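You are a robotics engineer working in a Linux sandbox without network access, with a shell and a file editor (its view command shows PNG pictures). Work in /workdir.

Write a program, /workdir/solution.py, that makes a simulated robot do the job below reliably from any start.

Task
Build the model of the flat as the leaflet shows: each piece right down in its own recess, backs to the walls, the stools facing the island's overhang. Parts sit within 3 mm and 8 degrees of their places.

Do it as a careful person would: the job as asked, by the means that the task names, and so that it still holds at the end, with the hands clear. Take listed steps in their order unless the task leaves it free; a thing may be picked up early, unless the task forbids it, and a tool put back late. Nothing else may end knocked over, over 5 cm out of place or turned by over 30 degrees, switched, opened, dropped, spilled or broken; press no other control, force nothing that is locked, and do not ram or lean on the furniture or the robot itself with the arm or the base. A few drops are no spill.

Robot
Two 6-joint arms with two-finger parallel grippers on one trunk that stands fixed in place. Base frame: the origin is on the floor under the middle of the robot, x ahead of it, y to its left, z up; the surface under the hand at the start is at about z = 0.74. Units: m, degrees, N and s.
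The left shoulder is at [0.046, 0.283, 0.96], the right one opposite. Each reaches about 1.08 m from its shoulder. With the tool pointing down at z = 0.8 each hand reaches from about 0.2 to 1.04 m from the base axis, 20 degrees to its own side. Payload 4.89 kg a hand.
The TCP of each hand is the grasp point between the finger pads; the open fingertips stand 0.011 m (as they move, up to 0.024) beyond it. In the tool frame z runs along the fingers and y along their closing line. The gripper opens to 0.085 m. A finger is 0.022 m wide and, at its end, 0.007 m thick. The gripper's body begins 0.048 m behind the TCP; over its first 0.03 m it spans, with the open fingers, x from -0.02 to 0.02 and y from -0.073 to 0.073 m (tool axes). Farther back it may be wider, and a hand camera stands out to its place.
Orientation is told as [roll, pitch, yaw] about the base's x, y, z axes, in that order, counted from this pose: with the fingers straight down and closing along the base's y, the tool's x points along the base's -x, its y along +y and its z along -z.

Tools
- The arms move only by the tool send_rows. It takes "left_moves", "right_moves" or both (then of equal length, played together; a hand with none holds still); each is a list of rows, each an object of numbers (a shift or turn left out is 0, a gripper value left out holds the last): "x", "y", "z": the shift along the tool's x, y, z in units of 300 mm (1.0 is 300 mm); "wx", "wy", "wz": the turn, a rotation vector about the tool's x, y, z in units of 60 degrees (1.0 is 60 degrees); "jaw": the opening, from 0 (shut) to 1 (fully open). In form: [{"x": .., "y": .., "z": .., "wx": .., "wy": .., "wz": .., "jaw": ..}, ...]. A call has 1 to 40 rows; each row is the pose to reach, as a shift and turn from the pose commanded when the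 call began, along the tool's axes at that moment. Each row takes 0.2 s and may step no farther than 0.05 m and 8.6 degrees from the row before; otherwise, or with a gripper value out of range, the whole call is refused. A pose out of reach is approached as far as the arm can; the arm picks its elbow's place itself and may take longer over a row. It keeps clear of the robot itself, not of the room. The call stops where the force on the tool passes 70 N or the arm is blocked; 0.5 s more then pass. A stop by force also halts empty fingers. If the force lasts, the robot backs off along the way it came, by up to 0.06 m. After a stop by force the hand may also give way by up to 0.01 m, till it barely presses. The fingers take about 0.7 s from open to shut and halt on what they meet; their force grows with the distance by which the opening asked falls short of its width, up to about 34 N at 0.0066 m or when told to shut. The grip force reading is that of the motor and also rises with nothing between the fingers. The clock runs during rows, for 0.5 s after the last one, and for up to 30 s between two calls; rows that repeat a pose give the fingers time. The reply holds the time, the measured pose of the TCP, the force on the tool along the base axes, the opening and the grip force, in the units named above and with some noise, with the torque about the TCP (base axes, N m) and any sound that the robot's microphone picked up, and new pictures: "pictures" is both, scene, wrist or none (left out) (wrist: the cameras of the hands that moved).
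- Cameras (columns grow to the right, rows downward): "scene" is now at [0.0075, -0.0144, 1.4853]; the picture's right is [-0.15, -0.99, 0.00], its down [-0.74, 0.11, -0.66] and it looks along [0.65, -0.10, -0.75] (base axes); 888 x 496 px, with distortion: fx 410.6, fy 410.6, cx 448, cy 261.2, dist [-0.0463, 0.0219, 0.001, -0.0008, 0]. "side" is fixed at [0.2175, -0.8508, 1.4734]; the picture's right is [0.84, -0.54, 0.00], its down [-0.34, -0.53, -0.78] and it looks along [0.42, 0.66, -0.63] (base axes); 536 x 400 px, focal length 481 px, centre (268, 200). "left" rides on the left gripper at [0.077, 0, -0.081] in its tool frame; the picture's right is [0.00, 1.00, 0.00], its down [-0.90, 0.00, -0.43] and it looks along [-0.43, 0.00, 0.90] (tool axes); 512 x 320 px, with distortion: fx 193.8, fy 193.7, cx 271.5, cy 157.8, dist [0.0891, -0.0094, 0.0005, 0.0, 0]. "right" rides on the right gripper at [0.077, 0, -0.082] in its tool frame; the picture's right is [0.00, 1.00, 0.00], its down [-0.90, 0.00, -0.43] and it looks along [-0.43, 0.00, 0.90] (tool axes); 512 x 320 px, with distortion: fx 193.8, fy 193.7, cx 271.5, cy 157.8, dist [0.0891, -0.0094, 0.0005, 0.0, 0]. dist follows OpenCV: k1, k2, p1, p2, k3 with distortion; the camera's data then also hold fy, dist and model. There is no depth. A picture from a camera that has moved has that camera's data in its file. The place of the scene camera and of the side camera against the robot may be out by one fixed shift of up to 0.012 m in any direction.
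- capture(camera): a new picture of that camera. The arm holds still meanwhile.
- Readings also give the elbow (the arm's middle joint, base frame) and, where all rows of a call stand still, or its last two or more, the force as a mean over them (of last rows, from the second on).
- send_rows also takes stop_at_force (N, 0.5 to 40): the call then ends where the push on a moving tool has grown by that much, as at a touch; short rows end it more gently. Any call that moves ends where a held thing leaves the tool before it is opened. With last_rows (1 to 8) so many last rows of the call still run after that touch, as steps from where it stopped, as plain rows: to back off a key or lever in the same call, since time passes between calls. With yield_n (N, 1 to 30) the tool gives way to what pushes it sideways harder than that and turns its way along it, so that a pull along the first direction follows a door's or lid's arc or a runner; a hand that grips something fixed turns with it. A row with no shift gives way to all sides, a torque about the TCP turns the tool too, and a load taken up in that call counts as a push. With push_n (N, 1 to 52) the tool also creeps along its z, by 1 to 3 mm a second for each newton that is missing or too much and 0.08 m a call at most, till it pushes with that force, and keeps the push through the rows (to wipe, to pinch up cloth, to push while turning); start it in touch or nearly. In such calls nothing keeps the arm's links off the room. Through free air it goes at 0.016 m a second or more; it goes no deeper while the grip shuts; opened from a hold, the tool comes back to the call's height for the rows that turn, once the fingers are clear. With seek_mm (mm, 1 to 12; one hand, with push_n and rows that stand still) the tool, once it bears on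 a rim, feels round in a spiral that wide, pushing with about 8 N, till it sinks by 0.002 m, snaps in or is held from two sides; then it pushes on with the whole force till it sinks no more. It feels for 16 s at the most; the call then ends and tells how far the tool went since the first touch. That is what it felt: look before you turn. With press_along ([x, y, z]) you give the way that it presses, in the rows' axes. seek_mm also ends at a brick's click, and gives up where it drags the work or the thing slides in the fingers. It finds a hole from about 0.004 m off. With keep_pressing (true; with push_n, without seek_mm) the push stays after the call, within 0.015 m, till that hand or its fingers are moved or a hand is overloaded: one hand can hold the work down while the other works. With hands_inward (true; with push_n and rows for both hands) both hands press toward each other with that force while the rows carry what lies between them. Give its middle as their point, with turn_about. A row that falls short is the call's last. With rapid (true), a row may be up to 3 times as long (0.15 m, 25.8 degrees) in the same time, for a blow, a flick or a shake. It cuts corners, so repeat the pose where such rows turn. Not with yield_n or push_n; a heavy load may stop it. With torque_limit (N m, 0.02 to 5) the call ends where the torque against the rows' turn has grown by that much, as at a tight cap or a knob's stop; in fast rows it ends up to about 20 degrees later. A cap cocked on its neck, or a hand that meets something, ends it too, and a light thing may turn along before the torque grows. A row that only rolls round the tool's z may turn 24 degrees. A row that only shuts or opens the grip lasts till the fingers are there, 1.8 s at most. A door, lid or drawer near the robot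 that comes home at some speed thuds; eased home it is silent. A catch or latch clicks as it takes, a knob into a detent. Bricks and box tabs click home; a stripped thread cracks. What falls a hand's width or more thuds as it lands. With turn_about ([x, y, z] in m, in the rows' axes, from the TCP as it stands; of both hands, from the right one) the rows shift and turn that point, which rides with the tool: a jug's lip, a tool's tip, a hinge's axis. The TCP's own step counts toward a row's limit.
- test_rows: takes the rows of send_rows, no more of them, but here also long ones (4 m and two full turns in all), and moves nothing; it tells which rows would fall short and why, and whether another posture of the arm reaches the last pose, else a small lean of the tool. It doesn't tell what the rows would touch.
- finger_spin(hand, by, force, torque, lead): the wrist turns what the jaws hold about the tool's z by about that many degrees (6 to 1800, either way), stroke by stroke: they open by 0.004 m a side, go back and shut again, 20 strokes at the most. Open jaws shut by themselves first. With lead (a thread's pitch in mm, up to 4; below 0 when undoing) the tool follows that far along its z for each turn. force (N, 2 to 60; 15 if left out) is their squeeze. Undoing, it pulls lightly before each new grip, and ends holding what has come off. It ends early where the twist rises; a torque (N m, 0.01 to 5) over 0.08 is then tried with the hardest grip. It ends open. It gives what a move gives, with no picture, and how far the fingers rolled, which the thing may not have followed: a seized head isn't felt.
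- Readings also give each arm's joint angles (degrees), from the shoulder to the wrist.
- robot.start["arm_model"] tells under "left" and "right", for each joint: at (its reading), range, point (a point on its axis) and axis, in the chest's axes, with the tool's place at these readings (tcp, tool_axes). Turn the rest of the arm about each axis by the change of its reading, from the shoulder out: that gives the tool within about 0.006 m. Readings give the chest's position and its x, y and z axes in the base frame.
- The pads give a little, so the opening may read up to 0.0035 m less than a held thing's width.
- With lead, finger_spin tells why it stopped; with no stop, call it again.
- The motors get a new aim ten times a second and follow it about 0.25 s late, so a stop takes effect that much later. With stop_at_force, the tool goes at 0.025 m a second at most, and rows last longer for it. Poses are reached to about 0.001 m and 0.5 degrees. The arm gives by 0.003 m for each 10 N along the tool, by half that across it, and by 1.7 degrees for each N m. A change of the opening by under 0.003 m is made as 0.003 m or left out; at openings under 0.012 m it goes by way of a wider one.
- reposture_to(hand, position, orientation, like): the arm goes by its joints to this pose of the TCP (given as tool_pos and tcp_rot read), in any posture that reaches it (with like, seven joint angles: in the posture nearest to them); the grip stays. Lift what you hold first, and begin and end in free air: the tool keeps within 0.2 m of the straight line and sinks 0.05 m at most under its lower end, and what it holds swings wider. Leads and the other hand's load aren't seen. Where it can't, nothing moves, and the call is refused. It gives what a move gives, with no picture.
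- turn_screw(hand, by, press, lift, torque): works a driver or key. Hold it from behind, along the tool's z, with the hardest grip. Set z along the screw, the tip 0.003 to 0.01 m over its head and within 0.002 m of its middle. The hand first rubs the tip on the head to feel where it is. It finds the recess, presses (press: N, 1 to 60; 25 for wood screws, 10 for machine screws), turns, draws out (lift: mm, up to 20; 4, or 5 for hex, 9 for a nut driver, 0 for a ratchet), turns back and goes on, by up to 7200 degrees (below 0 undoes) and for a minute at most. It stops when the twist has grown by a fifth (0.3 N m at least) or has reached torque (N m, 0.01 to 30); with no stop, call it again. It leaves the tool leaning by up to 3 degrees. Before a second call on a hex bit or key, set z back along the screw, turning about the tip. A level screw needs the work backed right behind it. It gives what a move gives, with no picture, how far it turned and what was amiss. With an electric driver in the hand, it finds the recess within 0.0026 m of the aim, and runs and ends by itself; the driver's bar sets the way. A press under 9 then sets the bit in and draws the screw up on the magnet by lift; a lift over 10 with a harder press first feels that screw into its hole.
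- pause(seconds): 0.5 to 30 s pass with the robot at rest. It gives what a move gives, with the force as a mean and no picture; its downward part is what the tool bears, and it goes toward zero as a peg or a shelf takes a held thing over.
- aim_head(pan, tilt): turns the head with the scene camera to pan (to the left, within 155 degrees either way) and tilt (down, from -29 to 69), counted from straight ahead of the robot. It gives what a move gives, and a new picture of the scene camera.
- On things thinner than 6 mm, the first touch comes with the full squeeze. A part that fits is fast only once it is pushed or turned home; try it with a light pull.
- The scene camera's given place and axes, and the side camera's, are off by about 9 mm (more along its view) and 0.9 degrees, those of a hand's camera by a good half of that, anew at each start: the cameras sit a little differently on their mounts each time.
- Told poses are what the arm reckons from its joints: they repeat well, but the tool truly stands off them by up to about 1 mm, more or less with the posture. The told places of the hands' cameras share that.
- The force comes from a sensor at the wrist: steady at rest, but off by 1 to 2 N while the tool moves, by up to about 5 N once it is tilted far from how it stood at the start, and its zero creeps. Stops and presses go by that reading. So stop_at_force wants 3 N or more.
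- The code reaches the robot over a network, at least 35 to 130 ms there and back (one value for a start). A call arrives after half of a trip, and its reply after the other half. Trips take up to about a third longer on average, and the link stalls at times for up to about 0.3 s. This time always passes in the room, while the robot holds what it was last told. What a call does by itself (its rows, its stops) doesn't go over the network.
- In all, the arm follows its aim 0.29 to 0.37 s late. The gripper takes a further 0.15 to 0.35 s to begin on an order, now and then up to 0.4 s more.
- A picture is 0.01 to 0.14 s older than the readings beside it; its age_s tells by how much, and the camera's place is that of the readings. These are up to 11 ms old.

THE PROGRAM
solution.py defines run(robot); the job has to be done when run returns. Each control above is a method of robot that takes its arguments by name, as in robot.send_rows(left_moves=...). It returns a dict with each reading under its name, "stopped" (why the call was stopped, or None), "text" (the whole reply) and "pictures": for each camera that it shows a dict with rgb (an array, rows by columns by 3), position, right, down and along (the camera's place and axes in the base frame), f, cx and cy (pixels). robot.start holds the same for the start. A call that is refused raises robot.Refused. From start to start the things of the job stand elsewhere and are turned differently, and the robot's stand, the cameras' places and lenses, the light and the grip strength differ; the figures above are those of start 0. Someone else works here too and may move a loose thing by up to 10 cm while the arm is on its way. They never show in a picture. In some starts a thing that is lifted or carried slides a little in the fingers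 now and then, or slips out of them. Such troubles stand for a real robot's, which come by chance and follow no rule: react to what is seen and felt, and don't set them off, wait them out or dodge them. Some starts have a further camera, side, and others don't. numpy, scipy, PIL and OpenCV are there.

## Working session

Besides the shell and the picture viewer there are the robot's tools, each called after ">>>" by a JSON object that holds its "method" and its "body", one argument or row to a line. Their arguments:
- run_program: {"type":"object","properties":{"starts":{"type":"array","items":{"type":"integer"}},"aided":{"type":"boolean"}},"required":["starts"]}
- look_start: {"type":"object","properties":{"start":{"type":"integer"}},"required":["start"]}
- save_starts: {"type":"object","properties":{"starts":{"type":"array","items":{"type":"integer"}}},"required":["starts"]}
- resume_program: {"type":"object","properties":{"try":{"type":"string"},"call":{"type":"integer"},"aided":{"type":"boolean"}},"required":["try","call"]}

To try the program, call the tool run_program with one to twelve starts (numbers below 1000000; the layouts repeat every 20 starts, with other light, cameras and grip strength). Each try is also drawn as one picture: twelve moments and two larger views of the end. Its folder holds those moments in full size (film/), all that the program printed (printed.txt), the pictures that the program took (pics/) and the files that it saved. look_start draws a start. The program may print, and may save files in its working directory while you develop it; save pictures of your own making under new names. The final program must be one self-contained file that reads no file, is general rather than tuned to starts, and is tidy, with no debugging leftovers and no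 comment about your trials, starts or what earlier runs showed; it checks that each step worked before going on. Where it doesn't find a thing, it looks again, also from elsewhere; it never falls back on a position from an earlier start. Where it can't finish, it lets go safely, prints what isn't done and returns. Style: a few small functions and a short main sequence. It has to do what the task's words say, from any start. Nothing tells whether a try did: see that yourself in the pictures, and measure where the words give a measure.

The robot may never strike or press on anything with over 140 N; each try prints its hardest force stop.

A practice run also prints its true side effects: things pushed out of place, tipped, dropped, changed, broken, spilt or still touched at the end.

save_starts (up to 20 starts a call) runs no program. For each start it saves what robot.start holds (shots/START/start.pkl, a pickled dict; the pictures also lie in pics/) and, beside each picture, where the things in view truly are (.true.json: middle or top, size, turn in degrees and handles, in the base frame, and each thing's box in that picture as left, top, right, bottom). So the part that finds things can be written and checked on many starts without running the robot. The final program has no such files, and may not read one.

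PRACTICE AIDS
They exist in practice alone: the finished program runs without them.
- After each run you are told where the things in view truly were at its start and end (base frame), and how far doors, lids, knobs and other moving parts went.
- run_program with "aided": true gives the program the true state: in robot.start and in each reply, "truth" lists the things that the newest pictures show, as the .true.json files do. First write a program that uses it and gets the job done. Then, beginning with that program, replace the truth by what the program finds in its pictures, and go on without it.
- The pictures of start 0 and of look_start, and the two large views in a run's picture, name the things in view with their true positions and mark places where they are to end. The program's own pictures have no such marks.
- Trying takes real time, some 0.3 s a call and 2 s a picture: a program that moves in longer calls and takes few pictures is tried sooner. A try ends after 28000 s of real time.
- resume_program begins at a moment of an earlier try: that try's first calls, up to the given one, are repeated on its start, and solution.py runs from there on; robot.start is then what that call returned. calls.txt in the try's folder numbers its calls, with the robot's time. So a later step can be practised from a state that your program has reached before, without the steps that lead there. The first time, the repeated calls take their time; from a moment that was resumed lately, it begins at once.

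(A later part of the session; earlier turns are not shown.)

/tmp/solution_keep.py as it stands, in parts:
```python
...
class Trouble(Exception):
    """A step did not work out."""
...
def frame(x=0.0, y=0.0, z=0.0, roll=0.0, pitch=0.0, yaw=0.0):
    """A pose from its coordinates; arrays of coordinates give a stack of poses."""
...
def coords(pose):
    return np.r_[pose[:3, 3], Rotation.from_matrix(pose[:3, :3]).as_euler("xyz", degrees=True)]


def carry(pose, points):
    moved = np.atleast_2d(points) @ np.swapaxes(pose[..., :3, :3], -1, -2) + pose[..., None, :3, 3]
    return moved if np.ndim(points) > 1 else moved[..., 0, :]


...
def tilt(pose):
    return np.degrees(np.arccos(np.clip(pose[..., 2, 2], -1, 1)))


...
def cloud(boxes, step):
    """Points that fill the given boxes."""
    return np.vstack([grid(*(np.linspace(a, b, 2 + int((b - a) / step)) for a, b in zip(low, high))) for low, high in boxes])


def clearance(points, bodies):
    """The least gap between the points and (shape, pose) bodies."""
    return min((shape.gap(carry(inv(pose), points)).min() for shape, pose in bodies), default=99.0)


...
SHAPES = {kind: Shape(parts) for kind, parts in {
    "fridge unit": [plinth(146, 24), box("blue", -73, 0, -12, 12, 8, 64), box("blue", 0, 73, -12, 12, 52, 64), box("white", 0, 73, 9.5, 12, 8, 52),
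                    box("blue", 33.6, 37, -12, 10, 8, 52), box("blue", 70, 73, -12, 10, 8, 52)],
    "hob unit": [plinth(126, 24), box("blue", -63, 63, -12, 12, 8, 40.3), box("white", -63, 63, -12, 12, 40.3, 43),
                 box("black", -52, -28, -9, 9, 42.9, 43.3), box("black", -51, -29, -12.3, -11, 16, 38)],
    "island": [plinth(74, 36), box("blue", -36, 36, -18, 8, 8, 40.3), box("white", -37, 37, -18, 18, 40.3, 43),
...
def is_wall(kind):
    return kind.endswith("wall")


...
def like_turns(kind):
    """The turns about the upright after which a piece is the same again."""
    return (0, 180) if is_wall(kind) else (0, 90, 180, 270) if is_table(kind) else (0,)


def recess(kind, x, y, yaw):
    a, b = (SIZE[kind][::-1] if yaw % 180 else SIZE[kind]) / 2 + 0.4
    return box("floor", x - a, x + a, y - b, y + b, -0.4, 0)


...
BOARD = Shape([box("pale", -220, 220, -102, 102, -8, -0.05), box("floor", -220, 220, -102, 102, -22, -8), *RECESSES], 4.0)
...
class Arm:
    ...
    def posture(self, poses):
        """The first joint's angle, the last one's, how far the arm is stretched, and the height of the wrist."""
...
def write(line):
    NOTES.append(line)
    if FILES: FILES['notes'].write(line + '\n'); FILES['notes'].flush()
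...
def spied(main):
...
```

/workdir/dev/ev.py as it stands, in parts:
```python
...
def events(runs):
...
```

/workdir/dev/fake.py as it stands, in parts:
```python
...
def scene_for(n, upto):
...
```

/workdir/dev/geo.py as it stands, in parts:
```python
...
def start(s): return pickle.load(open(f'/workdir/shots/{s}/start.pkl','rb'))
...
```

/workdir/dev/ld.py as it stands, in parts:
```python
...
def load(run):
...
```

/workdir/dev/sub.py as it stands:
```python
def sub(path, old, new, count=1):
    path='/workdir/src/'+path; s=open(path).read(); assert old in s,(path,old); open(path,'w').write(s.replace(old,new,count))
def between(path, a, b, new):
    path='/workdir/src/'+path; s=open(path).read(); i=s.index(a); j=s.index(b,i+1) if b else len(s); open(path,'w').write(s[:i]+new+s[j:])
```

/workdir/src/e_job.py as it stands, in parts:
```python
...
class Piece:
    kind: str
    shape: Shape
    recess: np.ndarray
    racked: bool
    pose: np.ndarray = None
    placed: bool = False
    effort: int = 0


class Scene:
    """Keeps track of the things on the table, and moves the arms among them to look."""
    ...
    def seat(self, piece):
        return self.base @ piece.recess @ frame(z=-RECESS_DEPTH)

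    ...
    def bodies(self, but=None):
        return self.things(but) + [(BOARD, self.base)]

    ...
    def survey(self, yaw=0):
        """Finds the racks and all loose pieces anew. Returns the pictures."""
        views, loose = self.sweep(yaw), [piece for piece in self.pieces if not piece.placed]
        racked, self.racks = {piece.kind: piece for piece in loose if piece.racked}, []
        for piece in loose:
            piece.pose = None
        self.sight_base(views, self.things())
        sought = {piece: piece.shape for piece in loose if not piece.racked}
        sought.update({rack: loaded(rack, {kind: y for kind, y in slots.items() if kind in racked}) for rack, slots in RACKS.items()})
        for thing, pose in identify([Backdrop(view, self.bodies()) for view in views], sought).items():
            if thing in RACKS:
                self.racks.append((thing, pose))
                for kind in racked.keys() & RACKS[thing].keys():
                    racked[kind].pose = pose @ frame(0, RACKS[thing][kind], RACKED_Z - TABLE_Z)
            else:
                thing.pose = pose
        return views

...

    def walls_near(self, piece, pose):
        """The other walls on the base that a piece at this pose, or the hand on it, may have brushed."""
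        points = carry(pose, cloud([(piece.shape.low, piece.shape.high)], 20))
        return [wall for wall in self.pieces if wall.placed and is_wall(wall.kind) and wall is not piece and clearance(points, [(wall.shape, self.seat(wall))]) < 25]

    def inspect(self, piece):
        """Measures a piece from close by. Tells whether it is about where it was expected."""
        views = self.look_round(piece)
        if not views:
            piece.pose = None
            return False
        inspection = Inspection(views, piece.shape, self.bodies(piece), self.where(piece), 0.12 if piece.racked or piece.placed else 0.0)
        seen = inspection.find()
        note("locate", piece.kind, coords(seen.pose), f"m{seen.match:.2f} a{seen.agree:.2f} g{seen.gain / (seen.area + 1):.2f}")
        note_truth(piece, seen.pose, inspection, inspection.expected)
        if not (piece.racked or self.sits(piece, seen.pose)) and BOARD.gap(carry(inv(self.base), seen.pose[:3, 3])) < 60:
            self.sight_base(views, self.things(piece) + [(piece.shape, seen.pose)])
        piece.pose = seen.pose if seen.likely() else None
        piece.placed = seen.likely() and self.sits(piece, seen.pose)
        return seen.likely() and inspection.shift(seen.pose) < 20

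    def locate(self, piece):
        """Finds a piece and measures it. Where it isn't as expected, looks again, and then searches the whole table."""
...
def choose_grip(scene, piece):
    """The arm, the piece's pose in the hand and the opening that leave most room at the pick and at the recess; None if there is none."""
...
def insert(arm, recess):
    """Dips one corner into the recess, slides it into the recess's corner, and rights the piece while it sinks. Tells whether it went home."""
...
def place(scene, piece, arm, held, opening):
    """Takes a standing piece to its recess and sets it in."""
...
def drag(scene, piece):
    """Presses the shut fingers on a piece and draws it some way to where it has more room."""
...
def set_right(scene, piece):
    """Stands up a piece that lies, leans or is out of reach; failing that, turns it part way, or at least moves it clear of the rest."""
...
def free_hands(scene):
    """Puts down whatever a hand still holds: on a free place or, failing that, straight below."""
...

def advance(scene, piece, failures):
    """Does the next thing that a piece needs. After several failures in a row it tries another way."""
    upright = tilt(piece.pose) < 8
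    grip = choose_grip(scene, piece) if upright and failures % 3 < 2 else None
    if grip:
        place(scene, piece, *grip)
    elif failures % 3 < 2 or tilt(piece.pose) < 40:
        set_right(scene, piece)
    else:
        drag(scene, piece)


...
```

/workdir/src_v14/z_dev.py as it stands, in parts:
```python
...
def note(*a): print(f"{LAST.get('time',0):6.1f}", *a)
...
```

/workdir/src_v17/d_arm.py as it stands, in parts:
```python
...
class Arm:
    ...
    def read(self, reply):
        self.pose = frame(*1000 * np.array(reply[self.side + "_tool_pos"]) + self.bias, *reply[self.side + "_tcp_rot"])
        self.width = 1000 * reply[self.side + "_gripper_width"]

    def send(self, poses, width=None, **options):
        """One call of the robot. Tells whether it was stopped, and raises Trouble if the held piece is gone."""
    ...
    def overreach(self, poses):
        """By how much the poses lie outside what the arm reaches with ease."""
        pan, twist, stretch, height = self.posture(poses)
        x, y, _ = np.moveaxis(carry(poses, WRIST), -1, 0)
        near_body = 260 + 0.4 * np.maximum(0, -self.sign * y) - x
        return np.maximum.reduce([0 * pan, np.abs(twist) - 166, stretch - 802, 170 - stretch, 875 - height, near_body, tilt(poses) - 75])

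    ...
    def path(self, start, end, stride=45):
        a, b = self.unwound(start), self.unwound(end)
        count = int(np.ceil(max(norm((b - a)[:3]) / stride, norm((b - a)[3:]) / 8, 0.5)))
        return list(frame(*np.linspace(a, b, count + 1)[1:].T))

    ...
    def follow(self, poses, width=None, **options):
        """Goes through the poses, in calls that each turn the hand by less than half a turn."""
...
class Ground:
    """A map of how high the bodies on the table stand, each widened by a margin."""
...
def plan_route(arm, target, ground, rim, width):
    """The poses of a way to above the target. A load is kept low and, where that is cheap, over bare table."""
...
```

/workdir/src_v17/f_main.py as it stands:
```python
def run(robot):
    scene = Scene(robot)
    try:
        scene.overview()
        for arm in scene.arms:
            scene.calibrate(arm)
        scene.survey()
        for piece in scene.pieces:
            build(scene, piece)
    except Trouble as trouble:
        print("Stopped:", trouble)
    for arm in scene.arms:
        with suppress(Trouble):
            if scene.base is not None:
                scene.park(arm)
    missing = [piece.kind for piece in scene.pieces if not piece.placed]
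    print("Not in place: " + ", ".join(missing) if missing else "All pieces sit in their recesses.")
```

```bash
cd /workdir; grep -h "short: at" runs/01[4-9]*/notes.txt | cut -c1-190; dev/go <<'E'
from fake import *
r,sc=scene_for(7,0)
for a in sc.arms: print(a.shoulder)
a=sc.arms[1]
for x,y,z in ((320,450,775),(330,450,775),(300,300,775),(310,300,775),(210,200,775),(250,450,905),(230,300,905),(120,200,905),(250,450,1050),(150,300,1050),(330,560,1060)):
    print(x,y,z,np.round(a.posture(frame(x,-y,z))))
print(r.start['arm_model']['right'])
E
```

```text
 991.3       short: at [396.5 138.9 809.2  -0.9   5.8  83. ] end [393.5 137.3 796.   -0.1   6.4  83.2] [48.7, 36.5, 0.0, 92.1, 124.3, 94.0, -34.3] time: 991.3 left_tool_pos: [0.3306, 0.5596,
 993.8       short: at [393.6 138.3 812.6   0.2   6.4  83.3] end [396.5 138.9 825.2  -0.9   5.8  83. ] [48.6, 36.3, 0.0, 91.5, 122.3, 93.5, -34.5] time: 993.8 left_tool_pos: [0.3309, 0.5597,
[ 60. 420. 960.]
[  60. -420.  960.]
320 450 775 [ -37.   37.  138. 1017.]
330 450 775 [ -36.   36.  148. 1017.]
300 300 775 [  -3.    3.  145. 1017.]
310 300 775 [  -3.    3.  154. 1017.]
210 200 775 [  26.  -26.  142. 1017.]
250 450 905 [ -53.   53.  191. 1147.]
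230 300 905 [  -5.    5.  196. 1147.]
120 200 905 [  39.  -39.  205. 1147.]
250 450 1050 [ -53.   53.  334. 1292.]
150 300 1050 [ -10.   10.  333. 1292.]
330 560 1060 [ -53.   53.  383. 1302.]
{'at': [-5.22, 15.73, 0.0, 84.3, 100.01, 90.02, -5.31], 'range': [[-170.0, 170.0], [-95.0, 112.0], [0.0, 0.0], [2.0, 164.0], [-66.0, 273.0], [-170.0, 170.0], [-175.0, 175.0]], 'point': [[0.06, -0.42, 0.0], [0.0726, -0.2826, 0.0], [0.0726, -0.2826, 0.0], [0.1754, -0.4235, 0.4091], [0.5598, -0.4586, 0.3408], [0.5714, -0.3321, 0.3408], [0.6709, -0.3413, 0.2408]], 'axis': [[0.0, 0.0, 1.0], [0.0909, 0.9959, 0.0], [0.0, 0.0, 0.0], [0.0909, 0.9959, 0.0], [-0.0909, -0.9959, 0.0], [-0.9959, 0.0909, 0.0003], [-0.0003, -0.0004, -1.0]], 'slides': [False, False, False, False, False, False, False], 'tcp': [0.6709, -0.3413, 0.0987], 'tool_axes': [[-1.0, -0.0016, 0.0003], [-0.0016, 1.0, -0.0004], [-0.0003, -0.0004, -1.0]]}
```

```bash
cd /workdir; cp -r src src_v18; python - <<'E'
import sys; sys.path.insert(0,'dev')
from sub import *
sub('src/d_arm.py','''        near_body = 260 + 0.4 * np.maximum(0, -self.sign * y) - x
''','''        near_body = np.maximum(225 + 0.55 * np.maximum(0, -self.sign * y) - x, 205 - np.hypot(x - self.shoulder[0], y - self.shoulder[1]))
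''')
f='src/e_job.py'
sub(f,'''    placed: bool = False
    effort: int = 0
''','''    placed: bool = False
    unsure: bool = False
    effort: int = 0
    failures: int = 0
''')
between(f,'    def walls_near(','    def inspect(','''    def on_base(self, piece):
        points = carry(inv(self.base) @ piece.pose, cloud([(piece.shape.low, piece.shape.high)], 20))
        return (np.abs(points) < BOARD.high - 2)[:, :2].all(1).any()

    def neighbours(self, piece, *poses):
        """The seated pieces that a piece at these poses, or the hand on it, may brush."""
        points = carry(np.array(poses), cloud([(piece.shape.low, piece.shape.high)], 20))
        return [other for other in self.pieces if other.placed and clearance(points, [(other.shape, self.seat(other))]) < 25]

    def doubt(self, pieces):
        """Has those of the pieces that count as seated looked at again."""
        for piece in pieces:
            piece.unsure |= piece.placed

''')
s=open(f).read(); i=s.index('def advance(')
open(f,'w').write(s[:i]+'''def advance(scene, piece):
    """Does the next thing that a piece needs. Walls in the way of furniture come out first, and after failures it tries another way."""
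    walls = [] if is_wall(piece.kind) else [other for other in scene.neighbours(piece, piece.pose, scene.seat(piece)) if is_wall(other.kind)]
    if walls:
        piece = walls[-1]
        piece.pose, piece.placed = scene.seat(piece), False
    scene.doubt(scene.neighbours(piece, piece.pose))
    piece.unsure, usual = True, piece.failures % 3 < 2
    grip = usual and tilt(piece.pose) < 8 and not scene.on_base(piece) and choose_grip(scene, piece)
    if grip:
        place(scene, piece, *grip)
    elif usual or tilt(piece.pose) < 40:
        set_right(scene, piece)
    else:
        drag(scene, piece)


def next_piece(scene):
    """The last piece that may have moved since it was looked at, else the first that is not yet in its recess."""
    pieces = [piece for piece in scene.pieces if piece.effort < 30]
    return next(iter([piece for piece in pieces[::-1] if piece.unsure] + [piece for piece in pieces if not piece.placed]), None)


def build(scene):
    """Looks at one piece after another. A piece is worked on when its turn has come, or when it lies about on the base."""
    for _ in range(500):
        piece = next_piece(scene)
        if piece is None:
            return
        try:
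            scene.locate(piece)
            piece.unsure = False
            if piece is next_piece(scene) or not piece.placed and scene.on_base(piece):
                piece.effort += 1
                advance(scene, piece)
                piece.failures = 0
        except Trouble as trouble:
            note(f"TROUBLE {piece.kind}: {trouble}")
            free_hands(scene)
            scene.doubt(scene.pieces)
            piece.failures += 1
            piece.effort += 15 if isinstance(trouble, Lost) else 1


''')
f='src/f_main.py'
sub(f,'''        for piece in scene.pieces:
            build(scene, piece)
''','''        build(scene)
        scene.doubt(scene.pieces)
        build(scene)
''')
sub(f,'if not piece.placed]','if piece.unsure or not piece.placed]')
E
cat > src/z_drop.py <<'E'
DEV = np.random.default_rng()
_travel, LEFT = Scene.travel, {}
def travel(self, arm, target, width=None, hold=2):
    n = LEFT.get(id(arm.piece), 0)
    if arm.piece and n < 2 and DEV.random() < (0.1 if n else 0.35 if is_wall(arm.piece.kind) else 0.15):
        LEFT[id(arm.piece)] = n + 1
        poses = plan_route(arm, target, Ground(self.bodies(arm.piece), 8), self.rim, arm.width); k = int(DEV.integers(0, len(poses)))
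        arm.follow(poses[:k]); w = arm.width; piece = arm.piece; arm.piece = None
        arm.send((poses[k:] + poses[-1:] * 3)[:3], w + 7)
        piece.pose = arm.pose @ arm.held; note('DROP', piece.kind, coords(piece.pose), k, len(poses))
        arm.grip(w + 12)
        raise Trouble('dropped')
    _travel(self, arm, target, width, hold)
Scene.travel = travel
run = spied(run)
E
cat > src/z_redo.py <<'E'
# after the first build, pretends that one piece of furniture does not sit
DEV = np.random.default_rng()
_sits, _build, FAKE = Scene.sits, build, {'n': 0}
def sits(self, piece, pose):
    return _sits(self, piece, pose) and not (FAKE.get('piece') is piece and piece.effort == FAKE['effort'] + 0 or FAKE.get('piece') is piece and not FAKE.get('moved'))
Scene.sits = sits
_grasp = grasp
def grasp(arm, piece, held, width):
    _grasp(arm, piece, held, width)
    if piece is FAKE.get('piece'): FAKE['moved'] = True
def build(scene):
    _build(scene)
    FAKE['n'] += 1
    if FAKE['n'] == 2:
        piece = scene.pieces[int(DEV.choice([0, 1, 2, 3, 5, 6]))]
        FAKE.update(piece=piece, effort=piece.effort); note('FAKE', piece.kind); print('fake', piece.kind)
        piece.unsure = True
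        _build(scene)
run = spied(run)
E
./build.sh z_dev.py; python -c "import solution"; sed -n '/^def advance/,$p' src/e_job.py | head -5
```

```text
def advance(scene, piece, failures):
    """Does the next thing that a piece needs. After several failures in a row it tries another way."""
    upright = tilt(piece.pose) < 8
    grip = choose_grip(scene, piece) if upright and failures % 3 < 2 else None
    if grip:
Traceback (most recent call last):
  File "<stdin>", line 3, in <module>
  File "/workdir/dev/sub.py", line 2, in sub
    path='/workdir/src/'+path; s=open(path).read(); assert old in s,(path,old); open(path,'w').write(s.replace(old,new,count))
                                 ~~~~^^^^^^
FileNotFoundError: [Errno 2] No such file or directory: '/workdir/src/src/d_arm.py'
```

```bash
cd /workdir; cat dev/sub.py; python - <<'E'
import sys; sys.path.insert(0,'dev')
from sub import *
sub('d_arm.py','''        near_body = 260 + 0.4 * np.maximum(0, -self.sign * y) - x
''','''        near_body = np.maximum(225 + 0.55 * np.maximum(0, -self.sign * y) - x, 205 - np.hypot(x - self.shoulder[0], y - self.shoulder[1]))
''')
f='e_job.py'
sub(f,'''    placed: bool = False
    effort: int = 0
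''','''    placed: bool = False
    unsure: bool = False
    effort: int = 0
    failures: int = 0
''')
between(f,'    def walls_near(','    def inspect(','''    def on_base(self, piece):
        points = carry(inv(self.base) @ piece.pose, cloud([(piece.shape.low, piece.shape.high)], 20))
        return (np.abs(points) < BOARD.high - 2)[:, :2].all(1).any()

    def neighbours(self, *poses, of):
        """The seated pieces that a piece at these poses, or the hand on it, may brush."""
        points = carry(np.array(poses), cloud([(of.shape.low, of.shape.high)], 20))
        return [other for other in self.pieces if other.placed and clearance(points, [(other.shape, self.seat(other))]) < 25]

    def doubt(self, pieces):
        """Has those of the pieces that count as seated looked at again."""
        for piece in pieces:
            piece.unsure |= piece.placed

'''.replace('self, *poses, of','self, piece, *poses').replace('of.shape','piece.shape'))
s=open('src/'+f).read(); i=s.index('def advance(')
open('src/'+f,'w').write(s[:i]+'''def advance(scene, piece):
    """Does the next thing that a piece needs. Walls in the way of furniture come out first, and after failures it tries another way."""
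    walls = [] if is_wall(piece.kind) else [other for other in scene.neighbours(piece, piece.pose, scene.seat(piece)) if is_wall(other.kind)]
    if walls:
        piece = walls[-1]
        piece.pose, piece.placed = scene.seat(piece), False
    scene.doubt(scene.neighbours(piece, piece.pose))
    piece.unsure, usual = True, piece.failures % 3 < 2
    grip = usual and tilt(piece.pose) < 8 and not scene.on_base(piece) and choose_grip(scene, piece)
    if grip:
        place(scene, piece, *grip)
    elif usual or tilt(piece.pose) < 40:
        set_right(scene, piece)
    else:
        drag(scene, piece)


def next_piece(scene):
    """The last piece that may have moved since it was looked at, else the first that is not yet in its recess."""
    pieces = [piece for piece in scene.pieces if piece.effort < 30]
    return next(iter([piece for piece in pieces[::-1] if piece.unsure] + [piece for piece in pieces if not piece.placed]), None)


def build(scene):
    """Looks at one piece after another. A piece is worked on when its turn has come, or when it lies about on the base."""
    for _ in range(500):
        piece = next_piece(scene)
        if piece is None:
            return
        try:
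            scene.locate(piece)
            piece.unsure = False
            if piece is next_piece(scene) or not piece.placed and scene.on_base(piece):
                piece.effort += 1
                advance(scene, piece)
                piece.failures = 0
        except Trouble as trouble:
            note(f"TROUBLE {piece.kind}: {trouble}")
            free_hands(scene)
            scene.doubt(scene.pieces)
            piece.failures += 1
            piece.effort += 15 if isinstance(trouble, Lost) else 1


''')
f='f_main.py'
sub(f,'''        for piece in scene.pieces:
            build(scene, piece)
''','''        build(scene)
        scene.doubt(scene.pieces)
        build(scene)
''')
sub(f,'if not piece.placed]','if piece.unsure or not piece.placed]')
E
cat > src/z_redo.py <<'E'
# after the final look, pretends that one piece of furniture does not sit till it has been gripped again
DEV = np.random.default_rng()
_sits, _build, _grasp, FAKE = Scene.sits, build, grasp, {'n': 0}
def sits(self, piece, pose): return _sits(self, piece, pose) and piece is not FAKE.get('piece')
Scene.sits = sits
def grasp(arm, piece, held, width):
    _grasp(arm, piece, held, width)
    if piece is FAKE.get('piece'): FAKE['piece'] = None
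def build(scene):
    _build(scene)
    FAKE['n'] += 1; note('BUILT', FAKE['n'])
    if FAKE['n'] == 2:
        piece = FAKE['piece'] = scene.pieces[int(DEV.choice([0, 1, 2, 3, 5, 6]))]
        note('FAKE', piece.kind); print('fake', piece.kind)
        piece.unsure = True
        _build(scene)
run = spied(run)
E
./build.sh z_redo.py; python -c "import solution"; grep -n "def on_base" -A18 src/e_job.py
```

```text
def sub(path, old, new, count=1):
    path='/workdir/src/'+path; s=open(path).read(); assert old in s,(path,old); open(path,'w').write(s.replace(old,new,count))
def between(path, a, b, new):
    path='/workdir/src/'+path; s=open(path).read(); i=s.index(a); j=s.index(b,i+1) if b else len(s); open(path,'w').write(s[:i]+new+s[j:])
172:    def on_base(self, piece):
173-        points = carry(inv(self.base) @ piece.pose, cloud([(piece.shape.low, piece.shape.high)], 20))
174-        return (np.abs(points) < BOARD.high - 2)[:, :2].all(1).any()
175-
176-    def neighbours(self, piece, *poses):
177-        """The seated pieces that a piece at these poses, or the hand on it, may brush."""
178-        points = carry(np.array(poses), cloud([(piece.shape.low, piece.shape.high)], 20))
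179-        return [other for other in self.pieces if other.placed and clearance(points, [(other.shape, self.seat(other))]) < 25]
180-
181-    def doubt(self, pieces):
182-        """Has those of the pieces that count as seated looked at again."""
183-        for piece in pieces:
184-            piece.unsure |= piece.placed
185-
186-    def inspect(self, piece):
187-        """Measures a piece from close by. Tells whether it is about where it was expected."""
188-        views = self.look_round(piece)
189-        if not views:
190-            piece.pose = None
```

>>> {"method": "run_program", "body": {
  "starts": [47,40,41,42,48,49,50,53,57],
  "aided": true
}}

```text
start 47: the program ran to its end; ended at 1349 s after 659 calls; force stops 0; side effects: none; picture: runs/022_start47/film.png
truly, at the start (base frame, m): model base middle [0.531, -0.146, 0.751], turned -91.0 degrees; model hob unit middle [0.265, -0.138, 0.761], turned -79.0 degrees; model fridge unit middle [0.429, -0.554, 0.772], turned 67.0 degrees; model island middle [0.372, -0.163, 0.768], turned -87.0 degrees; model stool middle [0.373, -0.041, 0.762], turned -25.0 degrees; model stool middle [0.322, 0.022, 0.762], turned -136.0 degrees; model tv unit middle [0.399, 0.384, 0.761], turned 0.0 degrees; model sofa middle [0.261, 0.086, 0.758], turned -90.0 degrees; large model table middle [0.373, 0.181, 0.752], turned -93.0 degrees; small model table middle [0.374, -0.355, 0.754], turned 104.0 degrees; model balcony wall middle [0.611, 0.234, 0.792], turned -98.0 degrees; model window wall middle [0.603, -0.507, 0.792], turned -98.0 degrees; panelled model wall middle [0.66, 0.227, 0.792], turned -98.0 degrees; blue model wall middle [0.512, 0.247, 0.792], turned -98.0 degrees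; marble model wall middle [0.553, -0.5, 0.792], turned -98.0 degrees; cream model wall middle [0.561, 0.24, 0.792], turned -98.0 degrees
truly, at the end (base frame, m): model base middle [0.533, -0.146, 0.751], turned -91.0 degrees; model hob unit middle [0.543, -0.334, 0.775], turned 179.0 degrees; model fridge unit middle [0.464, -0.27, 0.786], turned 88.0 degrees; model island middle [0.571, -0.244, 0.782], turned -1.0 degrees; model stool middle [0.549, -0.208, 0.776], turned -1.0 degrees; model stool middle [0.593, -0.209, 0.776], turned -1.0 degrees; model tv unit middle [0.605, -0.087, 0.775], turned -91.0 degrees; model sofa middle [0.473, -0.049, 0.772], turned 88.0 degrees; large model table middle [0.521, -0.074, 0.766], turned -92.0 degrees; small model table middle [0.52, -0.023, 0.768], turned 178.0 degrees; model balcony wall middle [0.538, 0.055, 0.794], turned 179.0 degrees; model window wall middle [0.528, -0.352, 0.794], turned -1.0 degrees; panelled model wall middle [0.622, -0.037, 0.794], turned -91.0 degrees; blue model wall middle [0.618, -0.223, 0.794], turned -91.0 degrees; marble model wall middle [0.616, -0.309, 0.794], turned -91.0 degrees; cream model wall middle [0.451, -0.023, 0.794], turned -91.0 degrees
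fake sofa
All pieces sit in their recesses.
cpu 157 MB 369 troubles 0

start 40: the program ran to its end; ended at 1545 s after 737 calls; force stops 0; side effects: none; picture: runs/022_start40/film.png
truly, at the start (base frame, m): model base middle [0.665, -0.151, 0.751], turned -87.0 degrees; model hob unit middle [0.433, -0.194, 0.761], turned -102.0 degrees; model fridge unit middle [0.503, -0.416, 0.772], turned 103.0 degrees; model island middle [0.502, -0.19, 0.768], turned -89.0 degrees; model stool middle [0.494, -0.108, 0.762], turned 66.0 degrees; model stool middle [0.435, 0.032, 0.762], turned 142.0 degrees; model tv unit middle [0.467, 0.14, 0.761], turned -79.0 degrees; model sofa middle [0.533, 0.196, 0.758], turned 79.0 degrees; large model table middle [0.437, -0.053, 0.752], turned 134.0 degrees; small model table middle [0.518, -0.034, 0.754], turned -132.0 degrees; model balcony wall middle [0.749, 0.221, 0.792], turned -108.0 degrees; model window wall middle [0.752, -0.534, 0.792], turned -67.0 degrees; panelled model wall middle [0.797, 0.205, 0.792], turned -108.0 degrees; blue model wall middle [0.654, 0.252, 0.792], turned -108.0 degrees; marble model wall middle [0.706, -0.553, 0.792], turned -67.0 degrees; cream model wall middle [0.702, 0.236, 0.792], turned -108.0 degrees
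truly, at the end (base frame, m): model base middle [0.665, -0.151, 0.751], turned -87.0 degrees; model hob unit middle [0.688, -0.338, 0.775], turned -177.0 degrees; model fridge unit middle [0.605, -0.28, 0.786], turned 93.0 degrees; model island middle [0.71, -0.247, 0.782], turned 3.0 degrees; model stool middle [0.729, -0.21, 0.776], turned 3.0 degrees; model stool middle [0.685, -0.212, 0.776], turned 3.0 degrees; model tv unit middle [0.733, -0.089, 0.775], turned -87.0 degrees; model sofa middle [0.598, -0.059, 0.772], turned 92.0 degrees; large model table middle [0.648, -0.08, 0.766], turned -177.0 degrees; small model table middle [0.643, -0.03, 0.768], turned -87.0 degrees; model balcony wall middle [0.655, 0.054, 0.794], turned -177.0 degrees; model window wall middle [0.674, -0.357, 0.794], turned 2.0 degrees; panelled model wall middle [0.745, -0.036, 0.794], turned 93.0 degrees; blue model wall middle [0.754, -0.223, 0.794], turned -87.0 degrees; marble model wall middle [0.758, -0.309, 0.794], turned -87.0 degrees; cream model wall middle [0.574, -0.035, 0.794], turned -87.0 degrees
fake island
All pieces sit in their recesses.
cpu 188 MB 378 troubles 0

start 41: the program ran to its end; ended at 1566 s after 710 calls; force stops 0; side effects: none; picture: runs/022_start41/film.png
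truly, at the start (base frame, m): model base middle [0.68, -0.103, 0.751], turned -91.0 degrees; model hob unit middle [0.583, -0.419, 0.761], turned 163.0 degrees; model fridge unit middle [0.606, -0.55, 0.772], turned -40.0 degrees; model island middle [0.455, -0.199, 0.768], turned -83.0 degrees; model stool middle [0.442, -0.102, 0.762], turned 54.0 degrees; model stool middle [0.429, 0.077, 0.762], turned 160.0 degrees; model tv unit middle [0.515, 0.349, 0.761], turned 140.0 degrees; model sofa middle [0.483, 0.038, 0.758], turned -92.0 degrees; large model table middle [0.828, 0.221, 0.752], turned -164.0 degrees; small model table middle [0.524, -0.126, 0.754], turned 2.0 degrees; model balcony wall middle [0.69, 0.255, 0.792], turned -90.0 degrees; model window wall middle [0.808, -0.464, 0.792], turned -83.0 degrees; panelled model wall middle [0.74, 0.255, 0.792], turned -90.0 degrees; blue model wall middle [0.59, 0.255, 0.792], turned -90.0 degrees; marble model wall middle [0.758, -0.47, 0.792], turned -83.0 degrees; cream model wall middle [0.64, 0.255, 0.792], turned -90.0 degrees
truly, at the end (base frame, m): model base middle [0.68, -0.103, 0.751], turned -91.0 degrees; model hob unit middle [0.692, -0.291, 0.775], turned 179.0 degrees; model fridge unit middle [0.612, -0.228, 0.786], turned 89.0 degrees; model island middle [0.719, -0.201, 0.782], turned -1.0 degrees; model stool middle [0.741, -0.166, 0.776], turned -2.0 degrees; model stool middle [0.698, -0.165, 0.776], turned -1.0 degrees; model tv unit middle [0.751, -0.045, 0.775], turned -91.0 degrees; model sofa middle [0.619, -0.006, 0.772], turned 89.0 degrees; large model table middle [0.668, -0.03, 0.766], turned 89.0 degrees; small model table middle [0.666, 0.02, 0.768], turned -91.0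 degrees; model balcony wall middle [0.683, 0.103, 0.794], turned -1.0 degrees; model window wall middle [0.676, -0.309, 0.794], turned -1.0 degrees; panelled model wall middle [0.767, 0.006, 0.794], turned -91.0 degrees; blue model wall middle [0.765, -0.18, 0.794], turned -91.0 degrees; marble model wall middle [0.764, -0.267, 0.794], turned 89.0 degrees; cream model wall middle [0.596, 0.019, 0.794], turned -91.0 degrees
fake tv unit
All pieces sit in their recesses.
cpu 219 MB 331 troubles 1

start 42: the program ran to its end; ended at 2454 s after 1119 calls; force stops 0; side effects: none; picture: runs/022_start42/film.png
truly, at the start (base frame, m): model base middle [0.644, -0.148, 0.751], turned -86.0 degrees; model hob unit middle [0.422, -0.343, 0.761], turned 125.0 degrees; model fridge unit middle [0.48, -0.512, 0.772], turned -1.0 degrees; model island middle [0.431, -0.21, 0.768], turned -165.0 degrees; model stool middle [0.492, -0.121, 0.762], turned 4.0 degrees; model stool middle [0.443, -0.045, 0.762], turned -113.0 degrees; model tv unit middle [0.478, 0.295, 0.761], turned 171.0 degrees; model sofa middle [0.399, 0.076, 0.758], turned -36.0 degrees; large model table middle [0.489, 0.181, 0.752], turned 47.0 degrees; small model table middle [0.412, -0.15, 0.754], turned 129.0 degrees; model balcony wall middle [0.705, 0.252, 0.792], turned -67.0 degrees; model window wall middle [0.704, -0.514, 0.792], turned -68.0 degrees; panelled model wall middle [0.751, 0.271, 0.792], turned -67.0 degrees; blue model wall middle [0.613, 0.214, 0.792], turned -67.0 degrees; marble model wall middle [0.658, -0.533, 0.792], turned -68.0 degrees; cream model wall middle [0.659, 0.233, 0.792], turned -67.0 degrees
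truly, at the end (base frame, m): model base middle [0.644, -0.148, 0.751], turned -87.0 degrees; model hob unit middle [0.67, -0.334, 0.775], turned -177.0 degrees; model fridge unit middle [0.586, -0.278, 0.786], turned 93.0 degrees; model island middle [0.69, -0.243, 0.782], turned 3.0 degrees; model stool middle [0.71, -0.207, 0.776], turned 3.0 degrees; model stool middle [0.665, -0.209, 0.776], turned 3.0 degrees; model tv unit middle [0.711, -0.085, 0.775], turned -87.0 degrees; model sofa middle [0.576, -0.056, 0.772], turned 93.0 degrees; large model table middle [0.626, -0.078, 0.766], turned 93.0 degrees; small model table middle [0.621, -0.028, 0.768], turned -177.0 degrees; model balcony wall middle [0.632, 0.057, 0.794], turned 4.0 degrees; model window wall middle [0.656, -0.354, 0.794], turned 3.0 degrees; panelled model wall middle [0.723, -0.032, 0.794], turned -86.0 degrees; blue model wall middle [0.734, -0.219, 0.794], turned -86.0 degrees; marble model wall middle [0.74, -0.304, 0.794], turned 93.0 degrees; cream model wall middle [0.551, -0.033, 0.794], turned -86.0 degrees
fake hob unit
All pieces sit in their recesses.
cpu 340 MB 406 troubles 4

start 48: the program ran to its end; ended at 1978 s after 940 calls; force stops 0; side effects: none; picture: runs/022_start48/film.png
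truly, at the start (base frame, m): model base middle [0.609, -0.247, 0.751], turned -90.0 degrees; model hob unit middle [0.457, -0.497, 0.761], turned -178.0 degrees; model fridge unit middle [0.469, -0.641, 0.772], turned -136.0 degrees; model island middle [0.435, -0.357, 0.768], turned -97.0 degrees; model stool middle [0.433, -0.208, 0.762], turned -84.0 degrees; model stool middle [0.459, -0.136, 0.762], turned -128.0 degrees; model tv unit middle [0.53, 0.209, 0.761], turned 97.0 degrees; model sofa middle [0.493, 0.085, 0.758], turned -22.0 degrees; large model table middle [0.413, -0.026, 0.752], turned -69.0 degrees; small model table middle [0.387, -0.238, 0.754], turned -105.0 degrees; model balcony wall middle [0.71, 0.139, 0.792], turned -85.0 degrees; model window wall middle [0.737, -0.612, 0.792], turned -112.0 degrees; panelled model wall middle [0.76, 0.144, 0.792], turned -85.0 degrees; blue model wall middle [0.611, 0.13, 0.792], turned -85.0 degrees; marble model wall middle [0.691, -0.593, 0.792], turned -112.0 degrees; cream model wall middle [0.661, 0.135, 0.792], turned -85.0 degrees
truly, at the end (base frame, m): model base middle [0.608, -0.246, 0.751], turned -91.0 degrees; model hob unit middle [0.621, -0.433, 0.775], turned 180.0 degrees; model fridge unit middle [0.541, -0.371, 0.786], turned 90.0 degrees; model island middle [0.647, -0.344, 0.782], turned -1.0 degrees; model stool middle [0.625, -0.308, 0.776], turned -1.0 degrees; model stool middle [0.669, -0.308, 0.776], turned -1.0 degrees; model tv unit middle [0.679, -0.186, 0.775], turned -91.0 degrees; model sofa middle [0.546, -0.15, 0.772], turned 89.0 degrees; large model table middle [0.595, -0.173, 0.766], turned -1.0 degrees; small model table middle [0.593, -0.124, 0.768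], turned -1.0 degrees; model balcony wall middle [0.61, -0.04, 0.794], turned 179.0 degrees; model window wall middle [0.605, -0.452, 0.794], turned -1.0 degrees; panelled model wall middle [0.695, -0.136, 0.794], turned -91.0 degrees; blue model wall middle [0.693, -0.321, 0.794], turned -91.0 degrees; marble model wall middle [0.692, -0.408, 0.794], turned -91.0 degrees; cream model wall middle [0.522, -0.125, 0.794], turned -91.0 degrees
fake island
All pieces sit in their recesses.
cpu 290 MB 374 troubles 3

start 49: the program ran to its end; ended at 1910 s after 912 calls; force stops 0; side effects: none; picture: runs/022_start49/film.png
truly, at the start (base frame, m): model base middle [0.549, -0.154, 0.751], turned -88.0 degrees; model hob unit middle [0.367, -0.585, 0.761], turned -73.0 degrees; model fridge unit middle [0.384, -0.452, 0.772], turned 20.0 degrees; model island middle [0.373, -0.097, 0.768], turned 60.0 degrees; model stool middle [0.397, -0.028, 0.762], turned -6.0 degrees; model stool middle [0.421, 0.119, 0.762], turned -146.0 degrees; model tv unit middle [0.479, 0.349, 0.761], turned -22.0 degrees; model sofa middle [0.35, 0.119, 0.758], turned 68.0 degrees; large model table middle [0.75, 0.122, 0.752], turned -111.0 degrees; small model table middle [0.392, -0.313, 0.754], turned 25.0 degrees; model balcony wall middle [0.58, 0.198, 0.792], turned -89.0 degrees; model window wall middle [0.617, -0.501, 0.792], turned -93.0 degrees; panelled model wall middle [0.63, 0.199, 0.792], turned -89.0 degrees; blue model wall middle [0.481, 0.195, 0.792], turned -89.0 degrees; marble model wall middle [0.567, -0.499, 0.792], turned -93.0 degrees; cream model wall middle [0.531, 0.197, 0.792], turned -89.0 degrees
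truly, at the end (base frame, m): model base middle [0.549, -0.154, 0.751], turned -88.0 degrees; model hob unit middle [0.57, -0.34, 0.775], turned -178.0 degrees; model fridge unit middle [0.488, -0.282, 0.786], turned 92.0 degrees; model island middle [0.593, -0.25, 0.782], turned 2.0 degrees; model stool middle [0.569, -0.215, 0.776], turned 2.0 degrees; model stool middle [0.613, -0.213, 0.776], turned 2.0 degrees; model tv unit middle [0.617, -0.091, 0.775], turned -88.0 degrees; model sofa middle [0.484, -0.06, 0.772], turned 92.0 degrees; large model table middle [0.533, -0.082, 0.766], turned -88.0 degrees; small model table middle [0.529, -0.032, 0.768], turned 94.0 degrees; model balcony wall middle [0.542, 0.052, 0.794], turned -178.0 degrees; model window wall middle [0.555, -0.359, 0.794], turned 2.0 degrees; panelled model wall middle [0.632, -0.039, 0.794], turned -88.0 degrees; blue model wall middle [0.637, -0.225, 0.794], turned -88.0 degrees; marble model wall middle [0.641, -0.312, 0.794], turned -88.0 degrees; cream model wall middle [0.459, -0.036, 0.794], turned -88.0 degrees
fake sofa
All pieces sit in their recesses.
cpu 257 MB 338 troubles 2

start 50: the program ran to its end; ended at 1490 s after 707 calls; force stops 0; side effects: none; picture: runs/022_start50/film.png
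truly, at the start (base frame, m): model base middle [0.667, -0.158, 0.751], turned -93.0 degrees; model hob unit middle [0.438, -0.401, 0.761], turned -80.0 degrees; model fridge unit middle [0.553, -0.575, 0.772], turned 77.0 degrees; model island middle [0.461, -0.164, 0.768], turned -143.0 degrees; model stool middle [0.522, -0.046, 0.762], turned -28.0 degrees; model stool middle [0.495, 0.043, 0.762], turned -146.0 degrees; model tv unit middle [0.598, 0.145, 0.761], turned -108.0 degrees; model sofa middle [0.485, 0.142, 0.758], turned 27.0 degrees; large model table middle [0.459, 0.215, 0.752], turned 91.0 degrees; small model table middle [0.499, -0.256, 0.754], turned 129.0 degrees; model balcony wall middle [0.777, 0.21, 0.792], turned -81.0 degrees; model window wall middle [0.697, -0.513, 0.792], turned -75.0 degrees; panelled model wall middle [0.827, 0.218, 0.792], turned -81.0 degrees; blue model wall middle [0.679, 0.194, 0.792], turned -81.0 degrees; marble model wall middle [0.649, -0.526, 0.792], turned -75.0 degrees; cream model wall middle [0.728, 0.202, 0.792], turned -81.0 degrees
truly, at the end (base frame, m): model base middle [0.666, -0.158, 0.751], turned -93.0 degrees; model hob unit middle [0.67, -0.346, 0.775], turned 177.0 degrees; model fridge unit middle [0.593, -0.281, 0.786], turned 87.0 degrees; model island middle [0.701, -0.258, 0.782], turned -3.0 degrees; model stool middle [0.68, -0.221, 0.776], turned -3.0 degrees; model stool middle [0.724, -0.223, 0.776], turned -3.0 degrees; model tv unit middle [0.74, -0.103, 0.775], turned -93.0 degrees; model sofa middle [0.61, -0.059, 0.772], turned 87.0 degrees; large model table middle [0.657, -0.086, 0.766], turned 87.0 degrees; small model table middle [0.658, -0.035, 0.768], turned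 179.0 degrees; model balcony wall middle [0.678, 0.047, 0.794], turned -3.0 degrees; model window wall middle [0.654, -0.364, 0.794], turned -3.0 degrees; panelled model wall middle [0.758, -0.052, 0.794], turned -93.0 degrees; blue model wall middle [0.748, -0.238, 0.794], turned -94.0 degrees; marble model wall middle [0.743, -0.324, 0.794], turned -93.0 degrees; cream model wall middle [0.588, -0.033, 0.794], turned -93.0 degrees
fake fridge unit
All pieces sit in their recesses.
cpu 180 MB 372 troubles 0

start 53: the program ran to its end; ended at 1497 s after 699 calls; force stops 0; side effects: none; picture: runs/022_start53/film.png
truly, at the start (base frame, m): model base middle [0.563, -0.089, 0.751], turned -90.0 degrees; model hob unit middle [0.342, -0.242, 0.761], turned 109.0 degrees; model fridge unit middle [0.424, -0.443, 0.772], turned -92.0 degrees; model island middle [0.363, -0.083, 0.768], turned 99.0 degrees; model stool middle [0.421, -0.143, 0.762], turned -118.0 degrees; model stool middle [0.416, -0.039, 0.762], turned -73.0 degrees; model tv unit middle [0.455, 0.333, 0.761], turned 31.0 degrees; model sofa middle [0.338, 0.31, 0.758], turned -53.0 degrees; large model table middle [0.396, 0.167, 0.752], turned -174.0 degrees; small model table middle [0.388, 0.006, 0.754], turned -87.0 degrees; model balcony wall middle [0.65, 0.291, 0.792], turned -86.0 degrees; model window wall middle [0.623, -0.434, 0.792], turned -80.0 degrees; panelled model wall middle [0.7, 0.294, 0.792], turned -86.0 degrees; blue model wall middle [0.55, 0.284, 0.792], turned -86.0 degrees; marble model wall middle [0.573, -0.443, 0.792], turned -80.0 degrees; cream model wall middle [0.6, 0.287, 0.792], turned -86.0 degrees
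truly, at the end (base frame, m): model base middle [0.563, -0.089, 0.751], turned -90.0 degrees; model hob unit middle [0.578, -0.276, 0.775], turned -180.0 degrees; model fridge unit middle [0.498, -0.216, 0.786], turned 90.0 degrees; model island middle [0.604, -0.187, 0.782], turned 0.0 degrees; model stool middle [0.581, -0.151, 0.776], turned 0.0 degrees; model stool middle [0.625, -0.151, 0.776], turned 0.0 degrees; model tv unit middle [0.632, -0.029, 0.775], turned -89.0 degrees; model sofa middle [0.5, 0.006, 0.772], turned 90.0 degrees; large model table middle [0.549, -0.017, 0.766], turned 90.0 degrees; small model table middle [0.546, 0.033, 0.768], turned -179.0 degrees; model balcony wall middle [0.561, 0.117, 0.794], turned 0.0 degrees; model window wall middle [0.563, -0.295, 0.794], turned 1.0 degrees; panelled model wall middle [0.648, 0.023, 0.794], turned -90.0 degrees; blue model wall middle [0.649, -0.163, 0.794], turned -90.0 degrees; marble model wall middle [0.65, -0.251, 0.794], turned 90.0 degrees; cream model wall middle [0.476, 0.031, 0.794], turned -90.0 degrees
fake sofa
All pieces sit in their recesses.
cpu 184 MB 381 troubles 1

start 57: the program ran to its end; ended at 1554 s after 738 calls; force stops 0; side effects: none; picture: runs/022_start57/film.png
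truly, at the start (base frame, m): model base middle [0.695, -0.09, 0.751], turned -89.0 degrees; model hob unit middle [0.456, -0.478, 0.761], turned 91.0 degrees; model fridge unit middle [0.502, -0.231, 0.772], turned 137.0 degrees; model island middle [0.479, -0.123, 0.768], turned -8.0 degrees; model stool middle [0.437, -0.061, 0.762], turned 81.0 degrees; model stool middle [0.541, 0.082, 0.762], turned -8.0 degrees; model tv unit middle [0.524, 0.322, 0.761], turned -96.0 degrees; model sofa middle [0.532, 0.18, 0.758], turned 126.0 degrees; large model table middle [0.496, 0.033, 0.752], turned 11.0 degrees; small model table middle [0.447, 0.299, 0.754], turned -177.0 degrees; model balcony wall middle [0.762, 0.272, 0.792], turned -103.0 degrees; model window wall middle [0.601, -0.448, 0.792], turned -68.0 degrees; panelled model wall middle [0.811, 0.261, 0.792], turned -103.0 degrees; blue model wall middle [0.665, 0.293, 0.792], turned -103.0 degrees; marble model wall middle [0.555, -0.467, 0.792], turned -68.0 degrees; cream model wall middle [0.714, 0.282, 0.792], turned -103.0 degrees
truly, at the end (base frame, m): model base middle [0.695, -0.09, 0.751], turned -89.0 degrees; model hob unit middle [0.713, -0.277, 0.775], turned -179.0 degrees; model fridge unit middle [0.631, -0.218, 0.786], turned 91.0 degrees; model island middle [0.737, -0.187, 0.782], turned 1.0 degrees; model stool middle [0.757, -0.151, 0.776], turned 1.0 degrees; model stool middle [0.713, -0.152, 0.776], turned 1.0 degrees; model tv unit middle [0.764, -0.029, 0.775], turned -89.0 degrees; model sofa middle [0.631, 0.004, 0.772], turned 91.0 degrees; large model table middle [0.68, -0.019, 0.766], turned 91.0 degrees; small model table middle [0.676, 0.031, 0.768], turned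 -178.0 degrees; model balcony wall middle [0.69, 0.116, 0.794], turned -179.0 degrees; model window wall middle [0.698, -0.296, 0.794], turned 1.0 degrees; panelled model wall middle [0.779, 0.023, 0.794], turned 91.0 degrees; blue model wall middle [0.782, -0.164, 0.794], turned -89.0 degrees; marble model wall middle [0.784, -0.251, 0.794], turned 91.0 degrees; cream model wall middle [0.606, 0.03, 0.794], turned 91.0 degrees
fake fridge unit
All pieces sit in their recesses.
cpu 181 MB 373 troubles 0
```

```bash
cd /workdir; cat > dev/rev.py <<'E'
# reviews of seated pieces: how the sighting compares with the truth
import glob
SEAT={'fridge unit':786,'hob unit':775,'island':782,'stool':776,'sofa':772,'tv unit':775,'small table':768,'large table':766}
n=0; errs=[]
for d in sorted(glob.glob(f'runs/{sys.argv[1]}*')):
    run=d[5:]; E=pickle.load(open(d+'/events.pkl','rb'))
    for e in E:
        if e['placed'] and 'truth' in e:
            t=e['truth']; ok=abs(t['centre'][2]*1000-SEAT.get(e['kind'],794))<1.5 and t.get('tilt',0)<3
            c=SHAPES[e['kind']].corners
            m=min((np.abs(carry(inv(e['expected'])@e['pose']@frame(yaw=y),c)-c) for y in like_turns(e['kind'])),key=lambda m:m.max())
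            n+=1; errs.append(m.max(0))
            if not ok or (m.max(0)>[2.5,2.5,1.5]).any(): print(run,e['pics'],e['kind'],'truly ok' if ok else 'TRULY OFF',m.max(0),round(tilt(e['pose']),1))
print(n,np.percentile(errs,[50,90,99],axis=0))
E
dev/go 022 < dev/rev.py; for r in runs/022*; do echo $r; dev/nt ${r#runs/} | grep "TROUBLE\|BUILT\|FAKE\|short:"; done
```

```text
022_start40 [119, 120] blue wall truly ok [2.7 0.5 0.4] 0.0
022_start41 [140, 141] large table truly ok [1.8 2.7 0.6] 0.0
022_start41 [198, 199] small table truly ok [2.7 3.1 0.6] 0.0
022_start42 [127, 128] marble wall truly ok [3.2 1.  0.9] 0.0
022_start42 [274, 275] cream wall truly ok [4.1 0.5 0.9] 0.0
022_start42 [278, 279] balcony wall truly ok [0.5 4.2 1. ] 0.0
022_start42 [280, 281] blue wall truly ok [5.5 0.2 0.9] 0.0
022_start42 [312, 313] cream wall truly ok [4.2 0.4 0.9] 0.0
022_start42 [316, 317] balcony wall truly ok [0.7 4.7 0.9] 0.0
022_start42 [318, 319] blue wall TRULY OFF [0.6 7.7 1.3] 6.4
022_start42 [360, 361] blue wall truly ok [2.5 1.2 0.9] 0.0
022_start48 [112, 113] fridge unit truly ok [0.4 2.5 0.5] 0.0
022_start48 [164, 165] window wall truly ok [2.5 0.2 0.6] 0.0
022_start49 [190, 191] balcony wall truly ok [3.3 0.9 0.3] 0.0
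022_start49 [192, 193] window wall truly ok [1.9 5.1 1.6] 2.6
022_start50 [37, 38] hob unit truly ok [1.5 4.4 2. ] 5.1
022_start57 [196, 197] marble wall truly ok [1.5 3.2 0.4] 0.0
022_start57 [198, 199] hob unit truly ok [3.4 1.4 0.4] 0.0
022_start57 [202, 203] hob unit truly ok [3.3 1.2 0.3] 0.0
452 [[0.6 0.7 0.5]
 [1.6 1.7 1. ]
 [3.3 3.7 1.1]]
runs/022_start40
p152 1034.1 BUILT 1
p184 1178.8 BUILT 2
p184 1178.8 FAKE island
runs/022_start41
p129  860.6 short: at [ 325.6 -557.5 1063.4 -0.2 -0.1 -0.4] end [ 330. -560. 1060. 0. 0. 0.] [-54.1, -31.9, 0.0, 124.3, 92.6, 90.0, -53.7] time: 860.6 left
p129  860.6 TROUBLE balcony wall: the right arm fell short
p181 1181.3 BUILT 1
p213 1343.1 BUILT 2
p213 1343.1 FAKE tv unit
runs/022_start42
p66  388.1 TROUBLE sofa: it is no longer where it was
p136  823.0 TROUBLE blue wall: it does not go into its recess
p204 1341.3 BUILT 1
p236 1488.7 BUILT 2
p236 1488.7 FAKE hob unit
p273 1815.0 TROUBLE marble wall: the right arm was stopped: stopped in row 6 (right hand): force 
p311 2038.2 TROUBLE marble wall: it does not go into its recess
runs/022_start47
p151  975.0 BUILT 1
p183 1119.4 BUILT 2
p183 1119.4 FAKE sofa
runs/022_start48
p93  560.9 TROUBLE large table: it slipped out of the fingers
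p157  944.7 TROUBLE brown wall: it slipped out of the fingers
p201 1167.7 TROUBLE cream wall: it slipped out of the fingers
p245 1456.9 BUILT 1
p277 1598.4 BUILT 2
p277 1598.4 FAKE island
runs/022_start49
p67  393.9 TROUBLE sofa: it slipped out of the fingers
p155  978.8 TROUBLE brown wall: it slipped out of the fingers
p245 1541.7 BUILT 1
p277 1688.0 BUILT 2
p277 1688.0 FAKE sofa
runs/022_start50
p150  990.8 BUILT 1
p182 1132.5 BUILT 2
p182 1132.5 FAKE fridge unit
runs/022_start53
p66  413.2 TROUBLE sofa: it is no longer where it was
p168 1113.0 BUILT 1
p200 1263.0 BUILT 2
p200 1263.0 FAKE sofa
runs/022_start57
p153 1068.8 BUILT 1
p185 1215.5 BUILT 2
p185 1215.5 FAKE fridge unit
```

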